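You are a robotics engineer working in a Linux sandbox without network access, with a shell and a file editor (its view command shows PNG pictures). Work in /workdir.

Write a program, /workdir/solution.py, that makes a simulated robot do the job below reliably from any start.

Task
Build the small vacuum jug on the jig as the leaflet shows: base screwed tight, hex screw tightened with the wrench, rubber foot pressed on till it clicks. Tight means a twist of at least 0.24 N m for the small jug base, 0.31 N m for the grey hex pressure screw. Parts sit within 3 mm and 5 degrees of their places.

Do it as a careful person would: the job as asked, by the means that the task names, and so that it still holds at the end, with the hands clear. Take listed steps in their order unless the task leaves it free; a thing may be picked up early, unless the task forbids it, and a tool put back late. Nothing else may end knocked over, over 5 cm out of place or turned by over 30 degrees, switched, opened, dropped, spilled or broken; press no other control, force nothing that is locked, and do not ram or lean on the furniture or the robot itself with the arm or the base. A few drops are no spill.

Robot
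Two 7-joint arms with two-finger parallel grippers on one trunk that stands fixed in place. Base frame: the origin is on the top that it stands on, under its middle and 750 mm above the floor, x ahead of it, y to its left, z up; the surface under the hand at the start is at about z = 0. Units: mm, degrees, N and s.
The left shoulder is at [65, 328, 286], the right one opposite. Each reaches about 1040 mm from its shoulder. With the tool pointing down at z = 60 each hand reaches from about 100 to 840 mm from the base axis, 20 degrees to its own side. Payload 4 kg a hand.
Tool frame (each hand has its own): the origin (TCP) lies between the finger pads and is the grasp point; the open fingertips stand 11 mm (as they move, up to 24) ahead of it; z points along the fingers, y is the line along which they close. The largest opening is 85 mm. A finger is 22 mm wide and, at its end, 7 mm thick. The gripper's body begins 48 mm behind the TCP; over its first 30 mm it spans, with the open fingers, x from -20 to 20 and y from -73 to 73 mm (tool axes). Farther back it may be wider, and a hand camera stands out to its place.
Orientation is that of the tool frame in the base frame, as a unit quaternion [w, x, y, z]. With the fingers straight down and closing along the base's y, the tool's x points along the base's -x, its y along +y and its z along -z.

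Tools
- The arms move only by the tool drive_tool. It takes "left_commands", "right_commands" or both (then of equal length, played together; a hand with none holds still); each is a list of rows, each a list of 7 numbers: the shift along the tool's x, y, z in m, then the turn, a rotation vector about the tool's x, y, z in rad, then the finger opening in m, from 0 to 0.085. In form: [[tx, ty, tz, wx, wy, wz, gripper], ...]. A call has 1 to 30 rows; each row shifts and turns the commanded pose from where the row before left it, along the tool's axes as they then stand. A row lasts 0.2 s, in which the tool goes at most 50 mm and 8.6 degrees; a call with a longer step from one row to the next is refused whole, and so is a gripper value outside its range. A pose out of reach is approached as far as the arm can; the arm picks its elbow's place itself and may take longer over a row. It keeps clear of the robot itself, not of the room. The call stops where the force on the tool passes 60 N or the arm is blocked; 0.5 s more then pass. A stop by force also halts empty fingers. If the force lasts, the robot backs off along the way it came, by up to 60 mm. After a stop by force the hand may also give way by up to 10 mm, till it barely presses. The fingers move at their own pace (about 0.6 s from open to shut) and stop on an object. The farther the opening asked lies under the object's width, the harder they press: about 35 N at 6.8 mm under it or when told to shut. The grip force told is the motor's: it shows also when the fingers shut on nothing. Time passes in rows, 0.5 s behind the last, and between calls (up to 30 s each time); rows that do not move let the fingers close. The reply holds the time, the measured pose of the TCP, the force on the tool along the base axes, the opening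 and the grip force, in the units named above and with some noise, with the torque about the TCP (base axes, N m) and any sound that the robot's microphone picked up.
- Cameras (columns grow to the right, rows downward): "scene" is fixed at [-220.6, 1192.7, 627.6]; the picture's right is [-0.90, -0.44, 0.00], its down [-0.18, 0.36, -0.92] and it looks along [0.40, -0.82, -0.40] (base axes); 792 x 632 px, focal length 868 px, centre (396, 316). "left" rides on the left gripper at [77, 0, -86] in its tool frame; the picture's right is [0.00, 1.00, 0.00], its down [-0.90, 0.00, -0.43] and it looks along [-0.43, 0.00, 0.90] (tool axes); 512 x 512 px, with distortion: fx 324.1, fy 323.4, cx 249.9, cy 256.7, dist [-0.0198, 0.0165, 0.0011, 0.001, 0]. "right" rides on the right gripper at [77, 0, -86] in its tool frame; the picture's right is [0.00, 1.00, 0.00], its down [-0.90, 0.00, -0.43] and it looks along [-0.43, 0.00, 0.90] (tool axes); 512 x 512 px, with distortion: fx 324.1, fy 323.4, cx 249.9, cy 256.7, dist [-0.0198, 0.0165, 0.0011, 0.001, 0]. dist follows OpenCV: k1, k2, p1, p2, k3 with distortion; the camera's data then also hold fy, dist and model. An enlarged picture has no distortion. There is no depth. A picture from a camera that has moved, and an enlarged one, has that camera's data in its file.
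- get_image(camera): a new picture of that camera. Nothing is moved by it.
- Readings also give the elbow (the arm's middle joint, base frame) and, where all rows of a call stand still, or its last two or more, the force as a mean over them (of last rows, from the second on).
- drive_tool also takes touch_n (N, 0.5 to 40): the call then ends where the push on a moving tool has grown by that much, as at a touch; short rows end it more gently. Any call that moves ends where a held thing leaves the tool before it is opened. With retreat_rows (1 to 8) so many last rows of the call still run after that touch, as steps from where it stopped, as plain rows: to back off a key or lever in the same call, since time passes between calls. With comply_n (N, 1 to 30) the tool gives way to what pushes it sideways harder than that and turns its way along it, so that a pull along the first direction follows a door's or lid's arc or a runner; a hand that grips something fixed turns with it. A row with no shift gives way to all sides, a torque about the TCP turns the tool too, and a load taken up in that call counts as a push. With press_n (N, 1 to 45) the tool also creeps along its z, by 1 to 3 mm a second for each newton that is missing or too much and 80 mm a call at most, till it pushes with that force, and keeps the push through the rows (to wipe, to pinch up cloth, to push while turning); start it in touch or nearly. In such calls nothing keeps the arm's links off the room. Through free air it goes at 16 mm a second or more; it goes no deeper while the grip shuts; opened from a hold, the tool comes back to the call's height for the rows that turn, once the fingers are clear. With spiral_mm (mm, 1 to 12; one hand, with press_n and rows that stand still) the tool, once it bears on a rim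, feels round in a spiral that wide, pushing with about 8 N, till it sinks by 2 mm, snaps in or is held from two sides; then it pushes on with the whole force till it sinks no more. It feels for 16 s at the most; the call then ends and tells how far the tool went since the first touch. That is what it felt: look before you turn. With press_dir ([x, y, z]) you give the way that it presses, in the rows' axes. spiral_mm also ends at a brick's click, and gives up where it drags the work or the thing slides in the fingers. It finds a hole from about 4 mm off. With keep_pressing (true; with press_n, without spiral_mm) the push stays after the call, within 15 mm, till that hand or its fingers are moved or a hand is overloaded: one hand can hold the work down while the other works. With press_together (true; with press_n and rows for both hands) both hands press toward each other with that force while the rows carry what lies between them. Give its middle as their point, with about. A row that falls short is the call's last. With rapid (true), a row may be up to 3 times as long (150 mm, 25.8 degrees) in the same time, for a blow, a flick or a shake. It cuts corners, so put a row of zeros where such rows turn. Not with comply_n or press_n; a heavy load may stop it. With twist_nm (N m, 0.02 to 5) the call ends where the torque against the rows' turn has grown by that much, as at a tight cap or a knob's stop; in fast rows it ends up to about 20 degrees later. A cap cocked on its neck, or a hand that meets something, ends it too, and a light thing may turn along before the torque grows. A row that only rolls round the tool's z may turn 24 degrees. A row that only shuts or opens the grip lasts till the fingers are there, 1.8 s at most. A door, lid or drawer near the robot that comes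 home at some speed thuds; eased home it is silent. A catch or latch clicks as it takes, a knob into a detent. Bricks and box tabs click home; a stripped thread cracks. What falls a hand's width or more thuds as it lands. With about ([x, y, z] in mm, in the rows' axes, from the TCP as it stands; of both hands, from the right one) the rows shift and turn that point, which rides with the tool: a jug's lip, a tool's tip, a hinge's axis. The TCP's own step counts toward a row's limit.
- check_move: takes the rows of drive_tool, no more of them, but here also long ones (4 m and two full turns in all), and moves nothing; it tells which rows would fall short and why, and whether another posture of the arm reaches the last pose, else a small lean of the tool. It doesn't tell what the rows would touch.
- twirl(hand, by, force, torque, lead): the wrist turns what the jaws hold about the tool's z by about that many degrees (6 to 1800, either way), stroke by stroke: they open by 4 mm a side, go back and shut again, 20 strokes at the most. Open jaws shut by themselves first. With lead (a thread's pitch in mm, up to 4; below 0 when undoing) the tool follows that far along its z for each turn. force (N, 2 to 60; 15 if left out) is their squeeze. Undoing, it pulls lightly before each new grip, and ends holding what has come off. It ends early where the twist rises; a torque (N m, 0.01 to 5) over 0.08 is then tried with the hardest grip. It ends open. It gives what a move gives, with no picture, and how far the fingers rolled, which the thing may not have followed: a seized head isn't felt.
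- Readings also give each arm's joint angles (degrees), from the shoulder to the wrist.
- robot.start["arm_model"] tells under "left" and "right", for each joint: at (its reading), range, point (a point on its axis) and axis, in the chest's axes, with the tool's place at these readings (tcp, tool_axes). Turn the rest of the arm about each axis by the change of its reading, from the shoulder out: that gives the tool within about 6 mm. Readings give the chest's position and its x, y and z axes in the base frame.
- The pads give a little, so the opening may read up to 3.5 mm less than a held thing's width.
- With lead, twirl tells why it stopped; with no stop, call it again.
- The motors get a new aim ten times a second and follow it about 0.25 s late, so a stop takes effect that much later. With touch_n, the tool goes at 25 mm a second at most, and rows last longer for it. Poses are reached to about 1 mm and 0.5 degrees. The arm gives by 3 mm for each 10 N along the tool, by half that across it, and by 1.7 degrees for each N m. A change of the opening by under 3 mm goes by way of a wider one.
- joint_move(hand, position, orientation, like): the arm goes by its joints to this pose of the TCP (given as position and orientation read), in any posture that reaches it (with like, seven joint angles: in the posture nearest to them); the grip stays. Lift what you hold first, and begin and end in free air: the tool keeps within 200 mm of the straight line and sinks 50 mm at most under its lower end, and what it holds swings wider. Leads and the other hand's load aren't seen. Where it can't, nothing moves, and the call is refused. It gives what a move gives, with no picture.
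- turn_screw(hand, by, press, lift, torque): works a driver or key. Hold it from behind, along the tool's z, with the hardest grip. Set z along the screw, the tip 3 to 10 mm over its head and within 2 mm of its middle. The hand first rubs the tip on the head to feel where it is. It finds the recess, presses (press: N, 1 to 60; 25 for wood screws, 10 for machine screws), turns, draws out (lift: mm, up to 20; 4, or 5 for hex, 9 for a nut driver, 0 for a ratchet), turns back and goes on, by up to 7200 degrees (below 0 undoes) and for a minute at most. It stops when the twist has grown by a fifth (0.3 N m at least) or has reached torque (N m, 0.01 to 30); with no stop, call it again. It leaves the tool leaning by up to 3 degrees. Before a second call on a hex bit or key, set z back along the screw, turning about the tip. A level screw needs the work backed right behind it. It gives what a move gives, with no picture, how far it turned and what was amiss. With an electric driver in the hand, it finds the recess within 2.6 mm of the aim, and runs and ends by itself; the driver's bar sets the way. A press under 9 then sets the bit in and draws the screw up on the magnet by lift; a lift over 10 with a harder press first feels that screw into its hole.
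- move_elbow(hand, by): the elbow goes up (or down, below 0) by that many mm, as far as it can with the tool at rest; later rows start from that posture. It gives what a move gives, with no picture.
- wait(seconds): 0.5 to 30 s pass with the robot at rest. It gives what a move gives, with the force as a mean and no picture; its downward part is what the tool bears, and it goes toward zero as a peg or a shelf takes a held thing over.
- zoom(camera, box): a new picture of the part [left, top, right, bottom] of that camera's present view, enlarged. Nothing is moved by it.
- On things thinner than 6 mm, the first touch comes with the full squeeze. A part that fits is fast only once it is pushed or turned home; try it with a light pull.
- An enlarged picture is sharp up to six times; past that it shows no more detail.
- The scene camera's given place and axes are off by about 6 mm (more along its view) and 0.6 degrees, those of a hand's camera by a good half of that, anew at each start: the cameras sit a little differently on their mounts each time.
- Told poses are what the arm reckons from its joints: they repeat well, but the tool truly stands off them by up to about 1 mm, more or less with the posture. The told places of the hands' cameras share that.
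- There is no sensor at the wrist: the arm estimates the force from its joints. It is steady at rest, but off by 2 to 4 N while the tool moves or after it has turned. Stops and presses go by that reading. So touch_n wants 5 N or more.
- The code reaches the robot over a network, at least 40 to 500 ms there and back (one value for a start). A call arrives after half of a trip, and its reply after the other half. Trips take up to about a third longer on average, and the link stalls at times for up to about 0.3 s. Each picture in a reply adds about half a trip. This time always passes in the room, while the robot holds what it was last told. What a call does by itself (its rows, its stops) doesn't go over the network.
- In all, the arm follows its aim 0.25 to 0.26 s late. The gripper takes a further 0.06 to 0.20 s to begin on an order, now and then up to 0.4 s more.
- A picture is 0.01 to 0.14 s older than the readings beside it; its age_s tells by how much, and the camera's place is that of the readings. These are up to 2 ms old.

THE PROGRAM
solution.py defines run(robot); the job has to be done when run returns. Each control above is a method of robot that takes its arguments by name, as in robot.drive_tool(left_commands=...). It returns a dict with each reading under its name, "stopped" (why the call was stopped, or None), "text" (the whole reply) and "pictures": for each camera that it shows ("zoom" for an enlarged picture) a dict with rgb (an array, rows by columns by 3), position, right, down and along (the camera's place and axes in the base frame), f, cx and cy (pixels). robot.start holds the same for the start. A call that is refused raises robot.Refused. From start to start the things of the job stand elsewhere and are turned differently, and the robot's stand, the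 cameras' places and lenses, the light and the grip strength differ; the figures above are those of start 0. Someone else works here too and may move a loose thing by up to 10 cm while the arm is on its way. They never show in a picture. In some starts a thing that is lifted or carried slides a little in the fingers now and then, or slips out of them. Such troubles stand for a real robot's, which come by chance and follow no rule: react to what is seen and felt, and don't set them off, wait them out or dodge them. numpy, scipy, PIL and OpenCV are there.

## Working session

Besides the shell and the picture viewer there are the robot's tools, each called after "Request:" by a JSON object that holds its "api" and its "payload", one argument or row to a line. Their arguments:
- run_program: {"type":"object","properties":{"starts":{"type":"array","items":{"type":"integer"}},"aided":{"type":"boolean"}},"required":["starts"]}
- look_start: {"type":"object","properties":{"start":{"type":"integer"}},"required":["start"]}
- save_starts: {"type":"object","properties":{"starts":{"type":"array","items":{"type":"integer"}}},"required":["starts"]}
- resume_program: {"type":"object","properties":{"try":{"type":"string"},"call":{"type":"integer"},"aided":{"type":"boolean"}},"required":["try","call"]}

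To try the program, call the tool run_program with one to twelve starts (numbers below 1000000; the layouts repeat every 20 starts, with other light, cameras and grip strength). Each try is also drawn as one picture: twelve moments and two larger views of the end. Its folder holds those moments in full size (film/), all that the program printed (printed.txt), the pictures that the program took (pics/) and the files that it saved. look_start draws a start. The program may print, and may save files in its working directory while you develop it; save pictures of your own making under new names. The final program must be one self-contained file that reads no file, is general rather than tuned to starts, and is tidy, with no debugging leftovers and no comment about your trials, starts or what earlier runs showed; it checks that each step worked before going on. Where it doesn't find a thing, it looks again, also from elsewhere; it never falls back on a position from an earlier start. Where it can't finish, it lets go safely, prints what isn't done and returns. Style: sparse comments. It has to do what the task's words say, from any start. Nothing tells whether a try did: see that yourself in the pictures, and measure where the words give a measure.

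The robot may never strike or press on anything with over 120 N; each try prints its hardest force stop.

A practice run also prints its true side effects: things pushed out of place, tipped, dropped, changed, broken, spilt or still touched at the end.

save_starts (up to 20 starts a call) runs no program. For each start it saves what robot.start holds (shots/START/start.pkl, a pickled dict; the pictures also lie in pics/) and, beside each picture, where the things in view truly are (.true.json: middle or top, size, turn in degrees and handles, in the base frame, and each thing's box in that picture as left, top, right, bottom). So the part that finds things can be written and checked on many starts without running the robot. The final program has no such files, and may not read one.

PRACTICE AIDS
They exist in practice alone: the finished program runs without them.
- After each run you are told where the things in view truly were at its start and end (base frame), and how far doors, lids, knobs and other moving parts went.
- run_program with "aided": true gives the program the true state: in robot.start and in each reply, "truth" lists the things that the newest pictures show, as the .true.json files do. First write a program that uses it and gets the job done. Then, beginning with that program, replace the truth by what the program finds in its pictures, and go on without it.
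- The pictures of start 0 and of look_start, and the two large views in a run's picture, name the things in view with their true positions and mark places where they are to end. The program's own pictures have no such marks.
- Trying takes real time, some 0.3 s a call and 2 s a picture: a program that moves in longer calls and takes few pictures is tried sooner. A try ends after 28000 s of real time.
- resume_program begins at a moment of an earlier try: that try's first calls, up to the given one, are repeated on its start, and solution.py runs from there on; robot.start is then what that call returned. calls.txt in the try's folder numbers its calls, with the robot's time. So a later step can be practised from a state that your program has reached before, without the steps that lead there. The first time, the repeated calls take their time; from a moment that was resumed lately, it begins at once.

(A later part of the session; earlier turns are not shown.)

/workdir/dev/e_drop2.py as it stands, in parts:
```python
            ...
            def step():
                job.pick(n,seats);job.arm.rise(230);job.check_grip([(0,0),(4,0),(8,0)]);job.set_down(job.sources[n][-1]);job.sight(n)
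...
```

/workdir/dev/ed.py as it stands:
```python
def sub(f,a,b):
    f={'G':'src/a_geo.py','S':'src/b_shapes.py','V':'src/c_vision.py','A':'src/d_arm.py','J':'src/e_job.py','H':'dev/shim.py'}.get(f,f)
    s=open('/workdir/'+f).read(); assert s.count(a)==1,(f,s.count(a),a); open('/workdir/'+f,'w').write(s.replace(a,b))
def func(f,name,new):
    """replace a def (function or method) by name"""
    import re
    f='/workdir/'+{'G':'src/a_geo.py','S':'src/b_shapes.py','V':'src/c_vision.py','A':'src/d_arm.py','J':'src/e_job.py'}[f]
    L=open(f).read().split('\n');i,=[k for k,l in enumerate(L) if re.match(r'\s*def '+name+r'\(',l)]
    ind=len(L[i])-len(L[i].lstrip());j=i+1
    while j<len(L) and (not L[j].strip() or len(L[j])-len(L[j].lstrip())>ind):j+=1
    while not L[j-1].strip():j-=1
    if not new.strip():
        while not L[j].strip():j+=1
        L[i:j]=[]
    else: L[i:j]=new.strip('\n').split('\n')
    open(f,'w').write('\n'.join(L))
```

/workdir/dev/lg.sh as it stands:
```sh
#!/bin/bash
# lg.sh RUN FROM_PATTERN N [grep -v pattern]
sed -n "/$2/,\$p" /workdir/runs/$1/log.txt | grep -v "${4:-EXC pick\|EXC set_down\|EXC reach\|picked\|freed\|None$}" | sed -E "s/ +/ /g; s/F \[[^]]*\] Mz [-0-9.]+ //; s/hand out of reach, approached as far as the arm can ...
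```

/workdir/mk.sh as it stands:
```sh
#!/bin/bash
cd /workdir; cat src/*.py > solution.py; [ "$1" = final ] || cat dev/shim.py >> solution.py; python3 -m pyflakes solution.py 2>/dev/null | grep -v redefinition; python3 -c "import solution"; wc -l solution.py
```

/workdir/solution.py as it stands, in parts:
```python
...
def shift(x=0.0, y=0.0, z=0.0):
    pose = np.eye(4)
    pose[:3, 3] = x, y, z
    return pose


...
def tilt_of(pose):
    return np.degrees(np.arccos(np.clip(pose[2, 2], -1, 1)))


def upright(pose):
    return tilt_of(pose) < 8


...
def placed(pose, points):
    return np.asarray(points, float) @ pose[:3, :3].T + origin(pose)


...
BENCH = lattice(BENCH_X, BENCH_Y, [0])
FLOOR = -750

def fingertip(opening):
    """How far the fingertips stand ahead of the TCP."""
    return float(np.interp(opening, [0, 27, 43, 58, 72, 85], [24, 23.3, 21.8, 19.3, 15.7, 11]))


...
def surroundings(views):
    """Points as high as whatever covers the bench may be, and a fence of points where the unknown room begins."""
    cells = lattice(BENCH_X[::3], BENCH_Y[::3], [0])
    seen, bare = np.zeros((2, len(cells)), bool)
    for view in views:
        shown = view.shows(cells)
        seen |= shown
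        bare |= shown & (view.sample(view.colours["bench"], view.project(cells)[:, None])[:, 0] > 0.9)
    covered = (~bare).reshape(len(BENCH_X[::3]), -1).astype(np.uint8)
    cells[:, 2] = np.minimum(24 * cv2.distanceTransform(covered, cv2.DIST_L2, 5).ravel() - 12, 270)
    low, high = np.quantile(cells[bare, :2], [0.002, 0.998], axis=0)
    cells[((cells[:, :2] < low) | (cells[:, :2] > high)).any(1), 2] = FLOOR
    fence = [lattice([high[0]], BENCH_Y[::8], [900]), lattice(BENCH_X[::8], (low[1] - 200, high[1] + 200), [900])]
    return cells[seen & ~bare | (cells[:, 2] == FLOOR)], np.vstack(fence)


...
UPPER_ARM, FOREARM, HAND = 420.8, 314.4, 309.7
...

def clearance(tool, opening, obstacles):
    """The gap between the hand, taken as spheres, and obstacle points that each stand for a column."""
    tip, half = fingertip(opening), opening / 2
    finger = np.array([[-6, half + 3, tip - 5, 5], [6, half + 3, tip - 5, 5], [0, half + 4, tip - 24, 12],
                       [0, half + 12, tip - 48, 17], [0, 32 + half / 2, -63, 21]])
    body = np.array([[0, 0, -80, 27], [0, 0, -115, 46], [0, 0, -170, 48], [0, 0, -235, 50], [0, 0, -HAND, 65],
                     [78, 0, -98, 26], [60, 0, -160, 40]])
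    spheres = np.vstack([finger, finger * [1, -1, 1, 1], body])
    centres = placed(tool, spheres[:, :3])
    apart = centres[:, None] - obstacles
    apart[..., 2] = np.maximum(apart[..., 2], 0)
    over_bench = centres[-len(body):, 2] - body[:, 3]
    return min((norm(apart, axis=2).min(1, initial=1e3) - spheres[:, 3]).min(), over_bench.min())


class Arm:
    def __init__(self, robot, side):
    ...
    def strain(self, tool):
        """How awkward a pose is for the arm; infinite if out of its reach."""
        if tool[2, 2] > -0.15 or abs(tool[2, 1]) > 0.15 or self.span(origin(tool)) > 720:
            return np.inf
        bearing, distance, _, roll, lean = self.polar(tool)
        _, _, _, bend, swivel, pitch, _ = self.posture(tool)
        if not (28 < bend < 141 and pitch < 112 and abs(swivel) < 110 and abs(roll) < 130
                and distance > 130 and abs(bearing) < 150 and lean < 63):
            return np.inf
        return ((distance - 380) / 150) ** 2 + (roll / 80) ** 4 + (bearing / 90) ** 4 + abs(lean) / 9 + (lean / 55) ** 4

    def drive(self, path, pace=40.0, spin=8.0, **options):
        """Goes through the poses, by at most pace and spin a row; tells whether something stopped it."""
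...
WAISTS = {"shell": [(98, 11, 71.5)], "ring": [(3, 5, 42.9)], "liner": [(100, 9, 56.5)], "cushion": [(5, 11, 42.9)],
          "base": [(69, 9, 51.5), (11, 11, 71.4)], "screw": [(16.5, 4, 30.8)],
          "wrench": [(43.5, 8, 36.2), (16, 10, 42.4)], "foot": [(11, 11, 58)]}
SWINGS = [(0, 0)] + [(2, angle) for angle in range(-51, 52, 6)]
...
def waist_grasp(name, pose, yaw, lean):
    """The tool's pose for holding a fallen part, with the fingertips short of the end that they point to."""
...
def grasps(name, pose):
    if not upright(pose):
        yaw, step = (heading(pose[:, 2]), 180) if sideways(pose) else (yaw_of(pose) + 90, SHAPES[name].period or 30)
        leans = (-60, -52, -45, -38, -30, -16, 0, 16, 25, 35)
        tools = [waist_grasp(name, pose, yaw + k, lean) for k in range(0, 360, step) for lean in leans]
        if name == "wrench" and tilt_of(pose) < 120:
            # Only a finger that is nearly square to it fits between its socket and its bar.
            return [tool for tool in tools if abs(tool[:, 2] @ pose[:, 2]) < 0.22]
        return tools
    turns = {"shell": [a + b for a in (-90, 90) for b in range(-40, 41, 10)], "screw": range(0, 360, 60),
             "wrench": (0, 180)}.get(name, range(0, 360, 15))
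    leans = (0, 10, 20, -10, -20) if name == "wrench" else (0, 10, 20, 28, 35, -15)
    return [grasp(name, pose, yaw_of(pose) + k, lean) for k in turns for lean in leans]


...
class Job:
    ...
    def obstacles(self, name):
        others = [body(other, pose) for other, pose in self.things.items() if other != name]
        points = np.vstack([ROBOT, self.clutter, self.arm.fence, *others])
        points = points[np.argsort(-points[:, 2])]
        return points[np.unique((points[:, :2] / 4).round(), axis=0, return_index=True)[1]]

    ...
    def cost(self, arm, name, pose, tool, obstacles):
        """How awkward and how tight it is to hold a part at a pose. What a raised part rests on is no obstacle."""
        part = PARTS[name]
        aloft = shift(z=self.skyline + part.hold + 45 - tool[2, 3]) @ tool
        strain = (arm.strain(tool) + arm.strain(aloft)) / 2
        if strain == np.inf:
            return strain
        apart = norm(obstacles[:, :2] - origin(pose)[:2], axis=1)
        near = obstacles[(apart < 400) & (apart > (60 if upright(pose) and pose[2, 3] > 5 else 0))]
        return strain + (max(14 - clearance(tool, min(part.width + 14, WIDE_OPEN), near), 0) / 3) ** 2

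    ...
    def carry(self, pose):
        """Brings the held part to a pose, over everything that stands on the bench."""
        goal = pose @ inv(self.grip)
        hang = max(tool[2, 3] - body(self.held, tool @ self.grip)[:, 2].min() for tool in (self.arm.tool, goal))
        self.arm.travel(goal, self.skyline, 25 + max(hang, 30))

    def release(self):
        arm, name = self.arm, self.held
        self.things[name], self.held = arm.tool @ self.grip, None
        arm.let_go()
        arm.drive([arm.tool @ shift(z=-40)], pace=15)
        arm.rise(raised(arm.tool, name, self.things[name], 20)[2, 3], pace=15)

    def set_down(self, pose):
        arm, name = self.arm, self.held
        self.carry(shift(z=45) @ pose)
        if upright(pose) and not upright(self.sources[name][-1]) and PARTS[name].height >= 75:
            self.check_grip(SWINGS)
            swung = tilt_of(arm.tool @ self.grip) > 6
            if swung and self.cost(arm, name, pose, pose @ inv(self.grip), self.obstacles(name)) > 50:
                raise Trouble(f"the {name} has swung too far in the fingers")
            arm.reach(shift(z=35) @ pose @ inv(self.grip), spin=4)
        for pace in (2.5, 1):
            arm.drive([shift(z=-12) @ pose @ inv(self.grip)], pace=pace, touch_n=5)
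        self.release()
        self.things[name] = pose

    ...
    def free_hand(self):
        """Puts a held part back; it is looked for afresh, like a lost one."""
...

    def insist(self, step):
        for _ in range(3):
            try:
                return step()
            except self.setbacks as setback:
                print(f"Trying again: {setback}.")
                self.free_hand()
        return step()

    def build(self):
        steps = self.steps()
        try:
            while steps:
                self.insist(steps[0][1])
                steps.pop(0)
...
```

View /workdir/v/a.png

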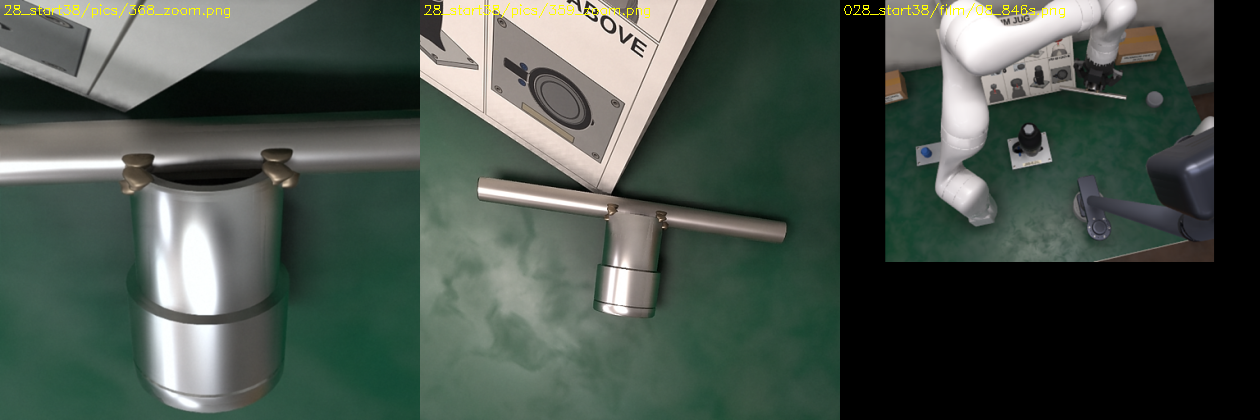

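```bash
cd /workdir && cp -r src src_v3 && python3 - <<'E'
import sys;sys.path.insert(0,'dev')
from ed import *
sub('J','''          "base": [(69, 9, 51.5), (11, 11, 71.4)], "screw": [(16.5, 4, 30.8)],
          "wrench": [(43.5, 8, 36.2), (16, 10, 42.4)], "foot": [(11, 11, 58)]}''','''          "base": [(69, 9, 51.5), (11, 11, 71.4)], "screw": [(16.5, 4, 30.8)], "wrench": [(19, 10, 42.4)],
          "foot": [(11, 11, 58)]}''')
sub('J','''        tools = [waist_grasp(name, pose, yaw + k, lean) for k in range(0, 360, step) for lean in leans]
        if name == "wrench" and tilt_of(pose) < 120:
            # Only a finger that is nearly square to it fits between its socket and its bar.
            return [tool for tool in tools if abs(tool[:, 2] @ pose[:, 2]) < 0.22]
        return tools
''','''        return [waist_grasp(name, pose, yaw + k, lean) for k in range(0, 360, step) for lean in leans]
''')
sub('A','tool[2, 2] > -0.15 or','tool[2, 2] > -0.3 or')
func('A','clearance','''
def clearance(tool, opening, obstacles):
    """The gap between hand and forearm, taken as spheres, and obstacle points that each stand for a column."""
    tip, half = fingertip(opening), opening / 2
    finger = np.array([[-6, half + 3, tip - 5, 5], [6, half + 3, tip - 5, 5], [0, half + 4, tip - 24, 12],
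                       [0, half + 12, tip - 48, 17], [0, 32 + half / 2, -63, 21]])
    body = np.array([[78, 0, -98, 26], [60, 0, -160, 40], [0, 0, -80, 27], [0, 0, -115, 46], [0, 0, -170, 48],
                     [0, 0, -235, 50], [0, 0, -HAND, 65]])
    spheres = np.vstack([finger, finger * [1, -1, 1, 1], body])
    centres = placed(tool, spheres[:, :3])
    apart = centres[:, None] - obstacles
    forearm = norm(apart[-1, obstacles[:, 2] <= TALLEST] + [0, 0, 125], axis=1).min(initial=1e3) - 160
    apart[..., 2] = np.maximum(apart[..., 2], 0)
    over_bench = centres[-len(body):, 2] - body[:, 3]
    return min((norm(apart, axis=2).min(1, initial=1e3) - spheres[:, 3]).min(), over_bench.min(), forearm)
''')
sub('V','FLOOR = -750','FLOOR, TALLEST = -750, 270')
sub('V','.ravel() - 12, 270)','.ravel() - 12, TALLEST)')
sub('J','(apart < 400) &','(apart < 470) &')
sub('J','arm.drive([arm.tool @ shift(z=-40)], pace=15)','arm.drive([arm.tool @ shift(z=-55)], pace=15)')
sub('J','self.carry(shift(z=45) @ pose)','self.carry(shift(z=45 if upright(self.sources[name][-1]) else 80) @ pose)')
sub('J','PARTS[name].height >= 75','PARTS[name].height > 70')
func('J','insist','''
    def insist(self, step):
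        """Repeats a step that fails; a slip says little against trying once more."""
        patience = 20
        while True:
            try:
                return step()
            except self.setbacks as setback:
                patience -= 1 if isinstance(setback, Lost) else 4
                if patience <= 0:
                    raise
                print(f"Trying again: {setback}.")
                self.free_hand()
''')
E
./mk.sh; cat dev/e_drop2.py >> solution.py; echo "DROPS=('wrench','wrench')" >> solution.py
```

```text
1416 solution.py
```

Request:
{"api": "run_program", "payload": {
  "starts": [3,7,10,18,4,13],
  "aided": true
}}

```text
start 3: the program ran to its end; ended at 622 s after 269 calls; force stops 0; side effects: sj wrench was dropped, not set down; picture: runs/029_start3/film.png
truly, at the start (base frame, mm): small jug shell middle [253.0, 355.0, 53.0], turned -90.0 degrees; small seal ring middle [385.0, 286.0, 37.0], turned -90.0 degrees; small glass liner middle [211.0, 210.0, 66.0], turned 41.0 degrees; red rubber cushion middle [272.0, 121.0, 7.0], turned -142.0 degrees; small jug base middle [162.0, -69.0, 38.0], turned 111.0 degrees; grey hex pressure screw middle [235.0, -334.0, 11.0], turned -90.0 degrees; grey rubber foot middle [137.0, -214.0, 11.0], turned -34.0 degrees; leaflet middle [553.0, -28.0, 133.0], turned -91.0 degrees; bench socket wrench middle [369.0, -277.0, 36.0], turned -108.0 degrees
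truly, at the end (base frame, mm): small jug shell middle [253.0, 355.0, 53.0], turned -90.0 degrees; small seal ring middle [385.0, 286.0, 37.0], turned -90.0 degrees; small glass liner middle [211.0, 210.0, 66.0], turned 41.0 degrees; red rubber cushion middle [272.0, 121.0, 7.0], turned -142.0 degrees; small jug base middle [162.0, -69.0, 38.0], turned 111.0 degrees; grey hex pressure screw middle [235.0, -334.0, 11.0], turned -90.0 degrees; grey rubber foot middle [137.0, -214.0, 11.0], turned -34.0 degrees; bench socket wrench middle [422.0, -564.0, 36.0], turned 6.0 degrees
 again the wrench has swung too far in the fingers
wrench X the wrench has swung too far in the fingers Twre[440, -573, 109] y0 t29 z67
wrench OK ['search', 'via 95>0', 'search', 'via 95>0', 'search']
elbow 310 cpu 109 []

start 7: the program ran to its end; ended at 294 s after 140 calls; force stops 0; side effects: sj wrench was dropped, not set down; picture: runs/029_start7/film.png
truly, at the start (base frame, mm): small jug shell middle [343.0, 201.0, 53.0], turned 121.0 degrees; small seal ring middle [385.0, 386.0, 37.0], turned -90.0 degrees; small glass liner middle [444.0, 71.0, 66.0], turned 47.0 degrees; red rubber cushion middle [196.0, 150.0, 7.0], turned -81.0 degrees; small jug base middle [234.0, -144.0, 38.0], turned -139.0 degrees; grey hex pressure screw middle [243.0, -4.0, 11.0], turned -93.0 degrees; grey rubber foot middle [242.0, -286.0, 11.0], turned -64.0 degrees; leaflet middle [615.0, 47.0, 133.0], turned -90.0 degrees; bench socket wrench middle [408.0, -245.0, 36.0], turned -79.0 degrees
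truly, at the end (base frame, mm): small jug shell middle [343.0, 201.0, 53.0], turned 121.0 degrees; small seal ring middle [385.0, 386.0, 37.0], turned -90.0 degrees; small glass liner middle [444.0, 71.0, 66.0], turned 47.0 degrees; red rubber cushion middle [196.0, 150.0, 7.0], turned -81.0 degrees; small jug base middle [234.0, -144.0, 38.0], turned -139.0 degrees; grey hex pressure screw middle [243.0, -4.0, 11.0], turned -93.0 degrees; grey rubber foot middle [242.0, -286.0, 11.0], turned -64.0 degrees; bench socket wrench middle [429.0, -206.0, 36.0], turned -108.0 degrees; leaflet middle [615.0, 47.0, 133.0], turned -90.0 degrees; box of rubber feet middle [645.0, -420.0, 35.0], turned -94.0 degrees
wrench OK ['search']
wrench OK ['search']
elbow 516 cpu 36 []

start 10: the program ran to its end; ended at 1822 s after 691 calls; force stops 0; side effects: sj wrench was dropped, not set down; picture: runs/029_start10/film.png
truly, at the start (base frame, mm): small jug shell middle [446.0, 32.0, 53.0], turned -120.0 degrees; small seal ring middle [385.0, 286.0, 37.0], turned -90.0 degrees; small glass liner middle [498.0, 289.0, 66.0], turned 91.0 degrees; red rubber cushion middle [221.0, 108.0, 7.0], turned -96.0 degrees; small jug base middle [448.0, -120.0, 38.0], turned 149.0 degrees; grey hex pressure screw middle [275.0, -446.0, 11.0], turned 68.0 degrees; grey rubber foot middle [186.0, -337.0, 11.0], turned -72.0 degrees; bench socket wrench middle [357.0, -343.0, 36.0], turned -87.0 degrees; leaflet middle [619.0, -60.0, 133.0], turned -90.0 degrees
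truly, at the end (base frame, mm): small jug shell middle [446.0, 32.0, 53.0], turned -120.0 degrees; small seal ring middle [385.0, 286.0, 37.0], turned -90.0 degrees; small glass liner middle [498.0, 289.0, 66.0], turned 91.0 degrees; red rubber cushion middle [221.0, 108.0, 7.0], turned -96.0 degrees; small jug base middle [442.0, -118.0, 38.0], turned 149.0 degrees; grey hex pressure screw middle [275.0, -446.0, 11.0], turned 68.0 degrees; grey rubber foot middle [165.0, -330.0, 11.0], turned -65.0 degrees
wrench OK ['search']
 again the wrench could not be picked up
wrench X the right hand did not get where it was sent Twre[261, -275, 21] y-125 t93 z-15
elbow 542 cpu 500 []

start 18: the program ran to its end; ended at 526 s after 193 calls; force stops 0; side effects: none; picture: runs/029_start18/film.png
truly, at the start (base frame, mm): small jug shell middle [321.0, 221.0, 53.0], turned -140.0 degrees; small glass liner middle [187.0, 286.0, 66.0], turned -157.0 degrees; small jug base middle [118.0, 4.0, 38.0], turned 171.0 degrees; grey hex pressure screw middle [19.0, -84.0, 11.0], turned -160.0 degrees; grey rubber foot middle [321.0, -328.0, 11.0], turned -28.0 degrees; box of cushions middle [555.0, 610.0, 30.0], turned -85.0 degrees; leaflet middle [519.0, 140.0, 133.0], turned -90.0 degrees; bench socket wrench middle [354.0, -123.0, 36.0], turned -72.0 degrees
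truly, at the end (base frame, mm): small jug shell middle [321.0, 221.0, 53.0], turned -140.0 degrees; small glass liner middle [187.0, 286.0, 66.0], turned -157.0 degrees; small jug base middle [118.0, 4.0, 38.0], turned 171.0 degrees; grey hex pressure screw middle [19.0, -84.0, 11.0], turned -160.0 degrees; grey rubber foot middle [321.0, -328.0, 11.0], turned -28.0 degrees; bench socket wrench middle [280.0, -59.0, 36.0], turned -151.0 degrees; leaflet middle [519.0, 140.0, 133.0], turned -90.0 degrees; box of rubber feet middle [545.0, -320.0, 35.0], turned -94.0 degrees; box of cushions middle [555.0, 610.0, 30.0], turned -85.0 degrees
wrench OK ['search']
wrench OK ['search', 'via 150>95', 'via 95>0', 'search', 'via 95>0']
elbow 417 cpu 92 []

start 4: the program ran to its end; ended at 339 s after 141 calls; force stops 0; side effects: sj wrench was dropped, not set down; picture: runs/029_start4/film.png
truly, at the start (base frame, mm): small jug shell middle [69.0, 197.0, 53.0], turned 111.0 degrees; small seal ring middle [335.0, 336.0, 37.0], turned -90.0 degrees; small glass liner middle [366.0, -168.0, 66.0], turned -135.0 degrees; red rubber cushion middle [338.0, 151.0, 7.0], turned -83.0 degrees; small jug base middle [128.0, 2.0, 38.0], turned 41.0 degrees; grey hex pressure screw middle [163.0, -271.0, 11.0], turned -172.0 degrees; grey rubber foot middle [332.0, -464.0, 11.0], turned -140.0 degrees; leaflet middle [569.0, -10.0, 133.0], turned -90.0 degrees; bench socket wrench middle [241.0, -231.0, 36.0], turned -83.0 degrees; box of rubber feet middle [595.0, -470.0, 35.0], turned -94.0 degrees
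truly, at the end (base frame, mm): small jug shell middle [69.0, 197.0, 53.0], turned 111.0 degrees; small seal ring middle [335.0, 336.0, 37.0], turned -90.0 degrees; small glass liner middle [366.0, -168.0, 66.0], turned -135.0 degrees; red rubber cushion middle [338.0, 151.0, 7.0], turned -83.0 degrees; small jug base middle [128.0, 2.0, 38.0], turned 41.0 degrees; grey hex pressure screw middle [163.0, -271.0, 11.0], turned -172.0 degrees; grey rubber foot middle [332.0, -464.0, 11.0], turned -140.0 degrees; bench socket wrench middle [217.0, -198.0, 36.0], turned -54.0 degrees; leaflet middle [569.0, -10.0, 133.0], turned -90.0 degrees; box of rubber feet middle [595.0, -470.0, 35.0], turned -94.0 degrees
wrench OK ['search']
wrench OK ['search']
elbow 445 cpu 41 []

start 13: the program ran to its end; ended at 636 s after 280 calls; force stops 0; side effects: none; picture: runs/029_start13/film.png
truly, at the start (base frame, mm): small jug shell middle [284.0, 225.0, 53.0], turned -130.0 degrees; small seal ring middle [385.0, 386.0, 37.0], turned -90.0 degrees; small glass liner middle [490.0, 288.0, 66.0], turned 18.0 degrees; red rubber cushion middle [186.0, 83.0, 7.0], turned -58.0 degrees; grey hex pressure screw middle [364.0, -260.0, 11.0], turned 87.0 degrees; grey rubber foot middle [161.0, -336.0, 11.0], turned 120.0 degrees; bench socket wrench middle [412.0, -114.0, 36.0], turned -111.0 degrees; leaflet middle [597.0, -12.0, 133.0], turned -86.0 degrees; box of rubber feet middle [645.0, -420.0, 35.0], turned -94.0 degrees
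truly, at the end (base frame, mm): small jug shell middle [284.0, 225.0, 53.0], turned -130.0 degrees; small seal ring middle [385.0, 386.0, 37.0], turned -90.0 degrees; small glass liner middle [490.0, 288.0, 66.0], turned 18.0 degrees; red rubber cushion middle [186.0, 83.0, 7.0], turned -58.0 degrees; grey hex pressure screw middle [364.0, -260.0, 11.0], turned 87.0 degrees; grey rubber foot middle [161.0, -336.0, 11.0], turned 120.0 degrees; bench socket wrench middle [434.0, -366.0, 21.0], turned -120.0 degrees; box of rubber feet middle [645.0, -420.0, 35.0], turned -94.0 degrees; leaflet middle [601.0, -11.0, 133.0], turned -86.0 degrees
 again a part slipped out of the fingers
wrench X a part slipped out of the fingers Twre[445, -132, 21] y-80 t95 z-12
wrench X the wrench could not be picked up Twre[434, -366, 21] y-120 t95 z-5
elbow 515 cpu 196 []
```

```bash
cd /workdir; for s in 3 13; do echo "=== $s"; dev/lg.sh 029_start$s 'spot wrench 340' 46 'EXC pick\|EXC set_down\|EXC reach\|picked\|freed\|None$\|wrench 340\|r[1-6]: touch' | cut -c1-170; done
```

```text
=== 3
[77 168s] spot wrench 35 [ 337 -281 23] y-256 t95 ['14t95', '13t95', '13t95', '8t150'] Twre[304, -291, 21] y-76 t95 z-11 # 10
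[77 168s] plan wrench 44 left pick [-78 661 32 -87 25] place [ 56 288 23 -86 -70] [480 420 0] y60 t0
[77 168s] plan wrench 1 right pick [ 9 262 33 4 0] place [-23 325 33 53 0] [ 376 -447 23] y-240 t95
[80 191s] sight wrench True 0.33 [ 336 -282 23] y-255 t95 d [-0 -0 0 0] Twre[304, -291, 21] y-76 t95 z-11 z# 23
[83 198s] took wrench op 42 [ 5 24 -5 139 9 17 -4] Twre[304, -292, 46] y-76 t95 z14
[92 219s] set [ 376 -447 23] y-240 t95 ['Twre[349, -467, 21] y-60 t95 z-9']
[92 219s] plan wrench 16 right pick [-72 266 29 102 -52] place [ 6 371 27 53 43] [ 320 -480 0] y-30 t0
[96 233s] sight wrench True 0.22 [ 378 -449 23] y-240 t95 d [ 2 -2 0 -0] Twre[349, -467, 21] y-60 t95 z-9 z# 24
[99 239s] took wrench op 42 [-109 68 -52 139 -59 3 164] Twre[350, -465, 37] y-60 t113 z-2
[101 247s] SLIDE wrench [ -3 0 12 -60] tool [ 324 -473 189]
[103 251s] inhand wrench [ 319 -479 80] y-30 t0 [10, 9, 11, 10, 13, 13, 18, 21, 25, 18, 12, 14, 6, 3, 7, 10, 14, 14, 23] used [ 6 -1 -1 -12 -4] Twre[310, -496, 107] y-38 
[105 257s] ! ['r13: touch'] [324, -472, 40] op 41 Twre[313, -496, 34] y-31 t66 z-19
[109 262s] set [ 320 -480 0] y-30 t0 ['Twre[305, -500, 21] y-29 t95 z-4']
[109 262s] plan wrench 2 right pick [-30 300 54 -0 0] place [ 45 378 229 -17 0] [323 -59 175] y28 t0
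[113 270s] sight wrench False 0.06 [ 322 -481 0] y-22 t0 d [ 2 -1 0 7] Twre[305, -500, 21] y-29 t95 z-4 z# 26
[126 291s] spot wrench 35 [ 321 -467 23] y-209 t95 ['15t95', '14t95', '10t95', '10t95'] Twre[305, -500, 21] y-29 t95 z-4 # 12
[126 291s] plan wrench 15 right pick [-62 354 31 -56 35] place [ 7 383 24 -97 -60] [ 440 -560 0] y0 t0
[129 309s] sight wrench True 0.15 [ 321 -469 23] y-209 t95 d [-0 -1 0 0] Twre[305, -500, 21] y-29 t95 z-4 z# 33
[132 316s] took wrench op 42 [-66 40 -5 124 -39 44 -22] Twre[305, -500, 43] y-29 t100 z15
[133 317s] SLIDE wrench [1 0 4 9] tool [ 310 -490 191]
[137 328s] inhand wrench [ 439 -560 79] y-0 t0 [11, 14, 10, 17, 14, 11, 22, 26, 23, 15, 14, 20, 7, 12, 11, 4, 8, 5, 6] used [ -1 1 -3 -12 1] Twre[440, -568, 114] y1 t14 z
[145 352s] set [ 321 -469 23] y-209 t95 ['Twre[303, -503, 20] y-29 t95 z-4']
[158 372s] spot wrench 35 [ 319 -470 23] y-209 t95 ['14t95', '14t95', '9t95', '8t95'] Twre[303, -503, 20] y-29 t95 z-4 # 14
[158 372s] plan wrench 15 right pick [-63 354 31 -56 35] place [ 7 383 24 -97 -60] [ 440 -560 0] y0 t0
[161 388s] sight wrench True 0.12 [ 318 -474 23] y-209 t95 d [-1 -3 0 0] Twre[303, -503, 20] y-29 t95 z-4 z# 41
[164 394s] took wrench op 42 [-57 39 9 124 -46 50 -14] Twre[305, -499, 33] y-30 t123 z-5
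[168 406s] inhand wrench [ 440 -560 79] y-0 t0 [13, 21, 19, 19, 23, 24, 14, 18, 11, 15, 18, 17, 11, 5, 6, 9, 6, 4, 4] used [ 3 1 -4 -29 0] Twre[440, -573, 109] y0 t29 z67
[177 429s] set [ 318 -474 23] y-209 t95 ['Twre[301, -507, 20] y-29 t95 z-4']
[177 429s] ===== wrench
[191 451s] spot wrench 35 [ 317 -474 23] y-209 t95 ['14t95', '13t95', '13t95', '9t95'] Twre[301, -507, 20] y-29 t95 z-4 # 16
[191 451s] plan wrench 15 right pick [-64 357 31 -55 35] place [ 7 383 24 -97 -60] [ 440 -560 0] y0 t0
[194 468s] sight wrench False 0.11 [ 316 -475 23] y-209 t95 d [-0 -1 0 0] Twre[301, -507, 20] y-29 t95 z-4 z# 49
[207 488s] spot wrench 35 [ 316 -474 23] y-209 t95 ['15t95', '15t95', '9t95', '9t95'] Twre[301, -507, 20] y-29 t95 z-4 # 18
[207 488s] plan wrench 15 right pick [-63 358 31 -55 35] place [ 7 383 24 -97 -60] [ 440 -560 0] y0 t0
[210 505s] sight wrench True 0.12 [ 317 -475 23] y-209 t95 d [ 0 -1 0 -0] Twre[301, -507, 20] y-29 t95 z-4 z# 56
[213 512s] took wrench op 42 [-36 45 40 125 -58 67 1] Twre[301, -506, 42] y-29 t101 z14
[217 523s] inhand wrench [ 439 -561 79] y-0 t0 [14, 14, 14, 13, 11, 14, 15, 14, 25, 32, 13, 21, 17, 13, 13, 5, 5, 12, 5] used [-1 1 -2 -4 0] Twre[440, -564, 114] y0 t7 z7
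[219 529s] ! ['r17: touch'] [442, -546, 25] op 42 Twre[442, -560, 37] y0 t2 z0
[223 535s] set [ 440 -560 0] y0 t0 ['Twre[442, -558, 36] y0 t0 z0']
[223 535s] plan wrench 3 right pick [-31 444 54 31 0] place [ 45 378 229 -17 0] [323 -59 175] y28 t0
[230 556s] sight wrench True 0.25 [ 441 -557 0] y-0 t0 d [ 1 2 0 -0] Twre[442, -558, 36] y0 t0 z0 z# 58
[233 563s] took wrench op 36 [-31 35 0 105 0 40 31] Twre[442, -557, 60] y0 t0 z24
[236 566s] SLIDE wrench [ 31 -30 117 3] tool [ 441 -557 179]
[236 566s] ! ['heard: thud'] [441, -557, 179] op 85 Twre[423, -564, 37] y6 t3 z-5
[237 568s] SLIDE wrench [ 25 -20 74 -3] tool [ 441 -557 259]
[253 591s] spot wrench 35 [ 419 -563 0] y5 t0 ['19t0', '7t0', '7t0', '3t95'] Twre[421, -565, 36] y6 t0 z0 # 20
=== 13
[72 164s] spot wrench 35 [411 -94 0] y48 t0 ['21t0', '14t0', '10t0', '4t150'] Twre[411, -95, 36] y-131 t0 z0 # 10
[72 164s] plan wrench 1 right pick [ 33 423 54 15 0] place [ 54 456 229 -28 0] [326 41 175] y26 t0
[75 173s] sight wrench True 0.24 [411 -93 0] y48 t0 d [ 0 1 0 -0] Twre[411, -95, 36] y-131 t0 z0 z# 23
[78 180s] took wrench op 35 [ 21 35 -19 109 18 39 -2] Twre[411, -95, 60] y-131 t0 z24
[79 182s] SLIDE wrench [ 14 62 190 95] tool [412 -94 230]
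[79 182s] ! ['r4: the held thing left the tool'] [412, -94, 230] op 25 Twre[468, -126, 21] y-80 t95 z-14
[79 182s] EXC drive Lost('a part slipped out of the fingers')
[96 207s] spot wrench 35 [ 433 -130 23] y-80 t95 ['15t95', '15t95', '14t95', '14t95'] Twre[468, -126, 21] y-80 t95 z-14 # 12
[96 207s] plan wrench 1 right pick [ 27 441 33 -17 0] place [ -4 361 33 -25 0] [ 403 -347 23] y-120 t95
[99 232s] sight wrench True 0.29 [ 432 -130 23] y-81 t95 d [-0 0 0 -0] Twre[468, -126, 21] y-80 t95 z-14 z# 30
[102 238s] took wrench op 42 [ 20 38 -10 106 10 37 -27] Twre[467, -124, 45] y-81 t95 z12
[103 240s] SLIDE wrench [-24 5 160 0] tool [ 451 -126 194]
[103 240s] ! ['r4: the held thing left the tool'] [451, -126, 194] op 32 Twre[445, -132, 21] y-80 t95 z-12
[103 240s] EXC drive Lost('a part slipped out of the fingers')
[105 244s] ===== wrench
[119 265s] spot wrench 35 [ 410 -136 23] y-80 t95 ['20t95', '20t95', '20t95', '15t95'] Twre[445, -132, 21] y-80 t95 z-12 # 14
[119 265s] plan wrench 1 right pick [ 28 417 33 -18 0] place [ -4 361 33 -25 0] [ 403 -347 23] y-120 t95
[122 291s] sight wrench True 0.26 [ 409 -136 23] y-81 t95 d [-0 -0 0 -0] Twre[445, -132, 21] y-80 t95 z-12 z# 37
[125 297s] took wrench op 42 [ 23 36 -7 111 7 34 -25] Twre[444, -131, 45] y-81 t95 z13
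[133 317s] set [ 403 -347 23] y-120 t95 ['Twre[434, -366, 21] y-120 t95 z-5']
[133 317s] plan wrench 15 right pick [-12 533 31 -17 35] place [ 36 323 24 -96 -60] [ 460 -380 0] y30 t0
[137 328s] sight wrench False 0.11 [ 403 -346 23] y-119 t95 d [-0 0 0 0] Twre[434, -366, 21] y-120 t95 z-5 z# 38
[151 349s] spot wrench 35 [ 403 -346 23] y-119 t95 ['22t95', '22t95', '14t95', '14t95'] Twre[434, -366, 21] y-120 t95 z-5 # 16
[151 349s] plan wrench 15 right pick [-12 532 31 -17 35] place [ 36 323 24 -96 -60] [ 460 -380 0] y30 t0
[154 361s] sight wrench False 0.12 [ 403 -347 23] y-119 t95 d [ 0 -0 0 -0] Twre[434, -366, 21] y-120 t95 z-5 z# 45
[169 382s] spot wrench 35 [ 403 -346 23] y-119 t95 ['22t95', '22t95', '21t95', '13t95'] Twre[434, -366, 21] y-120 t95 z-5 # 18
[169 382s] plan wrench 15 right pick [-12 532 31 -17 35] place [ 36 323 24 -96 -60] [ 460 -380 0] y30 t0
[172 397s] sight wrench False 0.11 [ 403 -347 23] y-119 t95 d [ 0 -0 0 -0] Twre[434, -366, 21] y-120 t95 z-5 z# 52
[185 418s] spot wrench 35 [ 515 -412 23] y60 t95 ['22t95', '22t95', '13t95', '13t95'] Twre[434, -366, 21] y-120 t95 z-5 # 20
[185 418s] plan wrench 0 right pick [ -9 444 33 -20 0] place [-12 432 33 -48 0] [ 492 -436 23] y30 t95
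[188 436s] sight wrench True 0.13 [ 515 -411 23] y59 t95 d [ 0 0 0 -0] Twre[434, -366, 21] y-120 t95 z-5 z# 59
[191 442s] EXC close_on Blocked('the fingers did not close on the part')
[191 442s] EXC take ('wrench',) Blocked('the fingers did not close on the part')
[205 462s] spot wrench 35 [ 403 -346 23] y-119 t95 ['20t95', '20t95', '12t95', '12t95'] Twre[434, -366, 21] y-120 t95 z-5 # 22
[205 462s] plan wrench 15 right pick [-12 532 31 -17 35] place [ 36 323 24 -96 -60] [ 460 -380 0] y30 t0
[209 477s] sight wrench False 0.12 [ 403 -347 23] y-119 t95 d [ 0 -0 0 -0] Twre[434, -366, 21] y-120 t95 z-5 z# 66
[222 497s] spot wrench 35 [ 515 -411 23] y60 t95 ['21t95', '21t95', '13t95', '13t95'] Twre[434, -366, 21] y-120 t95 z-5 # 24
[222 497s] plan wrench 20 right pick [ -9 444 33 -20 0] place [-12 432 33 -48 0] [ 492 -436 23] y30 t95
[225 520s] sight wrench True 0.14 [ 515 -411 23] y59 t95 d [ 0 0 0 -0] Twre[434, -366, 21] y-120 t95 z-5 z# 73
[228 526s] EXC close_on Blocked('the fingers did not close on the part')
[228 526s] EXC take ('wrench',) Blocked('the fingers did not close on the part')
[241 546s] spot wrench 35 [ 390 -368 23] y-119 t95 ['20t95', '20t95', '12t95', '12t95'] Twre[434, -366, 21] y-120 t95 z-5 # 26
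[241 546s] plan wrench 15 right pick [-15 526 31 -14 35] place [ 36 323 24 -96 -60] [ 460 -380 0] y30 t0
[245 561s] sight wrench False 0.05 [ 389 -374 23] y-121 t95 d [-0 -5 0 -1] Twre[434, -366, 21] y-120 t95 z-5 z# 80
[258 581s] spot wrench 35 [ 403 -347 23] y-119 t95 ['21t95', '20t95', '13t95', '13t95'] Twre[434, -366, 21] y-120 t95 z-5 # 28
[258 581s] plan wrench 15 right pick [-12 532 31 -17 35] place [ 36 323 24 -96 -60] [ 460 -380 0] y30 t0
```

```bash
cd /workdir && dev/lg.sh 029_start10 'spot wrench 35.*t\(95\|150\) ' 32 'EXC pick\|EXC set_down\|EXC reach\|picked\|freed\|None$\|wrench 340\|EXC take' | cut -c1-170; dev/lg.sh 029_start18 'spot wrench 35.*t\(95\|150\) ' 18 'EXC pick\|EXC set_down\|EXC reach\|picked\|freed\|None$\|wrench 340\|EXC take\|r[1-6]: touch' | cut -c1-170
```

```text
[174 423s] spot wrench 35 [324 277 63] y-89 t150 ['6t150', '6t150', '6t150', '6t150'] Twre[261, -275, 21] y-125 t93 z-15 # 16
[174 423s] plan wrench 9 left pick [ -8 366 58 8 16] place [-22 276 31 82 -39] [407 383 23] y-30 t95
[177 444s] sight wrench False 0.07 [325 282 63] y-89 t150 d [1 4 0 0] Twre[261, -275, 21] y-125 t93 z-15 z# 55
[190 469s] spot wrench 35 None ['5t150', '5t150', '5t150', '5t150'] Twre[261, -275, 21] y-125 t93 z-15 # 18
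[197 484s] spot wrench 35 None ['5t150', '5t150', '4t150', '4t150'] Twre[261, -275, 21] y-125 t93 z-15 # 19
[204 499s] spot wrench 35 None ['6t150', '6t150', '6t150', '6t150'] Twre[261, -275, 21] y-125 t93 z-15 # 20
[238 572s] spot wrench inf [ 292 -293 23] y56 t95 ['12t95', '12t95', '12t95', '8t150'] Twre[261, -275, 21] y-125 t93 z-15 # 21
[245 598s] spot wrench 35 None ['4t95', '4t95', '4t95', '4t150'] Twre[261, -275, 21] y-125 t93 z-15 # 22
[252 616s] spot wrench 35 [ 497 -171 63] y-89 t150 ['10t150', '10t150', '10t150', '10t150'] Twre[261, -275, 21] y-125 t93 z-15 # 23
[252 616s] plan wrench 18 right pick [ 23 392 58 -23 -16] place [ 17 398 25 -107 -71] [ 440 -495 23] y-180 t95
[259 650s] sight wrench True 0.15 [ 498 -175 63] y-89 t150 d [ 0 -3 0 -0] Twre[261, -275, 21] y-125 t93 z-15 z# 87
[262 659s] EXC close_on Blocked('the fingers did not close on the part')
[276 686s] spot wrench 35 None ['5t95', '5t95', '5t95', '4t150'] Twre[261, -275, 21] y-125 t93 z-15 # 25
[283 699s] spot wrench 35 [497 -53 63] y-89 t150 ['10t150', '10t150', '9t150', '9t150'] Twre[261, -275, 21] y-125 t93 z-15 # 26
[283 699s] plan wrench 26 right pick [ 37 452 58 -37 -16] place [ 17 398 25 -107 -71] [ 440 -495 23] y-180 t95
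[286 721s] sight wrench False 0.09 [498 -52 63] y-89 t150 d [0 0 0 0] Twre[261, -275, 21] y-125 t93 z-15 z# 97
[300 750s] spot wrench 35 None ['5t95', '5t95', '4t150', '4t150'] Twre[261, -275, 21] y-125 t93 z-15 # 28
[306 763s] spot wrench 35 [ 467 -168 23] y-89 t95 ['10t150', '9t150', '8t95', '8t95'] Twre[261, -275, 21] y-125 t93 z-15 # 29
[306 763s] plan wrench 32 right pick [ 20 455 33 -20 0] place [ -4 341 33 -25 0] [ 383 -347 23] y-120 t95
[309 800s] sight wrench True 0.13 [ 468 -166 23] y-89 t95 d [ 1 1 0 -0] Twre[261, -275, 21] y-125 t93 z-15 z# 107
[310 806s] MOVED base [-6 2 0] Tbas[442, -118, 38] y149 t0 z0 tool [ 485 -168 112]
[310 806s] ! ['r17: touch'] [487, -166, 43] op 57 
[325 834s] spot wrench 35 None ['5t95', '5t95', '5t95', '4t95'] Twre[261, -275, 21] y-125 t93 z-15 # 31
[331 848s] spot wrench 35 None ['4t95', '4t95', '4t95', '4t95'] Twre[261, -275, 21] y-125 t93 z-15 # 32
[338 862s] spot wrench 35 [ 497 -142 63] y-89 t150 ['11t150', '10t150', '10t150', '10t150'] Twre[261, -275, 21] y-125 t93 z-15 # 33
[338 862s] plan wrench 19 right pick [ 27 404 58 -27 -16] place [ 17 398 25 -107 -71] [ 440 -495 23] y-180 t95
[341 885s] sight wrench False 0.11 [ 498 -144 63] y-89 t150 d [ 0 -1 0 -0] Twre[261, -275, 21] y-125 t93 z-15 z# 120
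[355 912s] spot wrench 35 None ['6t95', '4t150', '4t95', '4t95'] Twre[261, -275, 21] y-125 t93 z-15 # 35
[362 927s] spot wrench 35 [ 498 -168 63] y-89 t150 ['11t150', '10t150', '10t150', '10t150'] Twre[261, -275, 21] y-125 t93 z-15 # 36
[362 927s] plan wrench 22 left pick [-54 614 58 54 -16] place [ 67 308 25 -97 -71] [423 472 23] y-120 t95
[367 962s] sight wrench False 0.07 [ 497 -168 63] y-90 t150 d [-1 0 0 -0] Twre[261, -275, 21] y-125 t93 z-15 z# 130
[382 999s] spot wrench 35 None ['5t95', '4t95', '4t95', '4t150'] Twre[261, -275, 21] y-125 t93 z-15 # 38
[120 295s] spot wrench 35 [ 220 -107 63] y-269 t150 ['9t150', '9t150', '9t150', '5t150'] Twre[204, -106, 32] y-89 t150 z-10 # 12
[120 295s] plan wrench 9 left pick [-94 441 56 -84 35] place [-77 381 33 47 -20] [223 -87 23] y-120 t95
[126 345s] sight wrench True 0.19 [ 221 -106 63] y-269 t150 d [1 0 0 0] Twre[204, -106, 32] y-89 t150 z-10 z# 33
[129 353s] took wrench op 42 [ 67 50 -42 106 72 72 29] Twre[203, -107, 56] y-89 t150 z15
[138 381s] set [223 -87 23] y-120 t95 ['Twre[255, -103, 20] y60 t95 z-4']
[138 381s] plan wrench 17 right pick [ 22 368 31 -52 35] place [ 4 360 24 115 -60] [280 -60 0] y-150 t0
[145 407s] sight wrench False 0.12 [226 -88 23] y-119 t95 d [ 2 -0 0 0] Twre[255, -103, 20] y60 t95 z-4 z# 34
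[158 432s] spot wrench 35 [223 -86 23] y-119 t95 ['14t95', '14t95', '8t95', '8t95'] Twre[255, -103, 20] y60 t95 z-4 # 14
[158 432s] plan wrench 17 right pick [ 22 368 31 -52 35] place [ 4 360 24 115 -60] [280 -60 0] y-150 t0
[161 449s] sight wrench True 0.13 [224 -86 23] y-120 t95 d [ 0 -0 0 -0] Twre[255, -103, 20] y60 t95 z-4 z# 41
[164 457s] took wrench op 42 [ 11 42 -16 121 -26 43 -32] Twre[255, -104, 45] y60 t95 z21
[169 472s] inhand wrench [280 -59 79] y-149 t0 [38, 9, 8, 10, 13, 12, 10, 12, 19, 24, 39, 25, 21, 20, 12, 12, 4, 4, 9] used [-0 -1 0 0 -0] Twre[280, -59, 116] y-150 t0 z8
[171 479s] ! ['r17: touch'] [285, -68, 26] op 42 Twre[280, -60, 36] y-150 t1 z0
[175 486s] set [280 -60 0] y-150 t0 ['Twre[280, -60, 36] y-150 t0 z0']
[175 486s] plan wrench 2 right pick [ 50 348 54 -20 0] place [ 70 497 229 10 0] [224 139 175] y-98 t0
[180 498s] sight wrench True 0.28 [279 -61 0] y-150 t0 d [-0 -1 0 -0] Twre[280, -60, 36] y-150 t0 z0 z# 43
[183 506s] took wrench op 36 [ 42 28 -11 123 11 31 -32] Twre[281, -61, 61] y-150 t0 z25
[185 508s] inhand wrench [279 -61 176] y-150 t0 [34, 35, 14] used [ 0 0 0 -0 -0] Twre[281, -61, 212] y-150 t0 z176 z# 44
```

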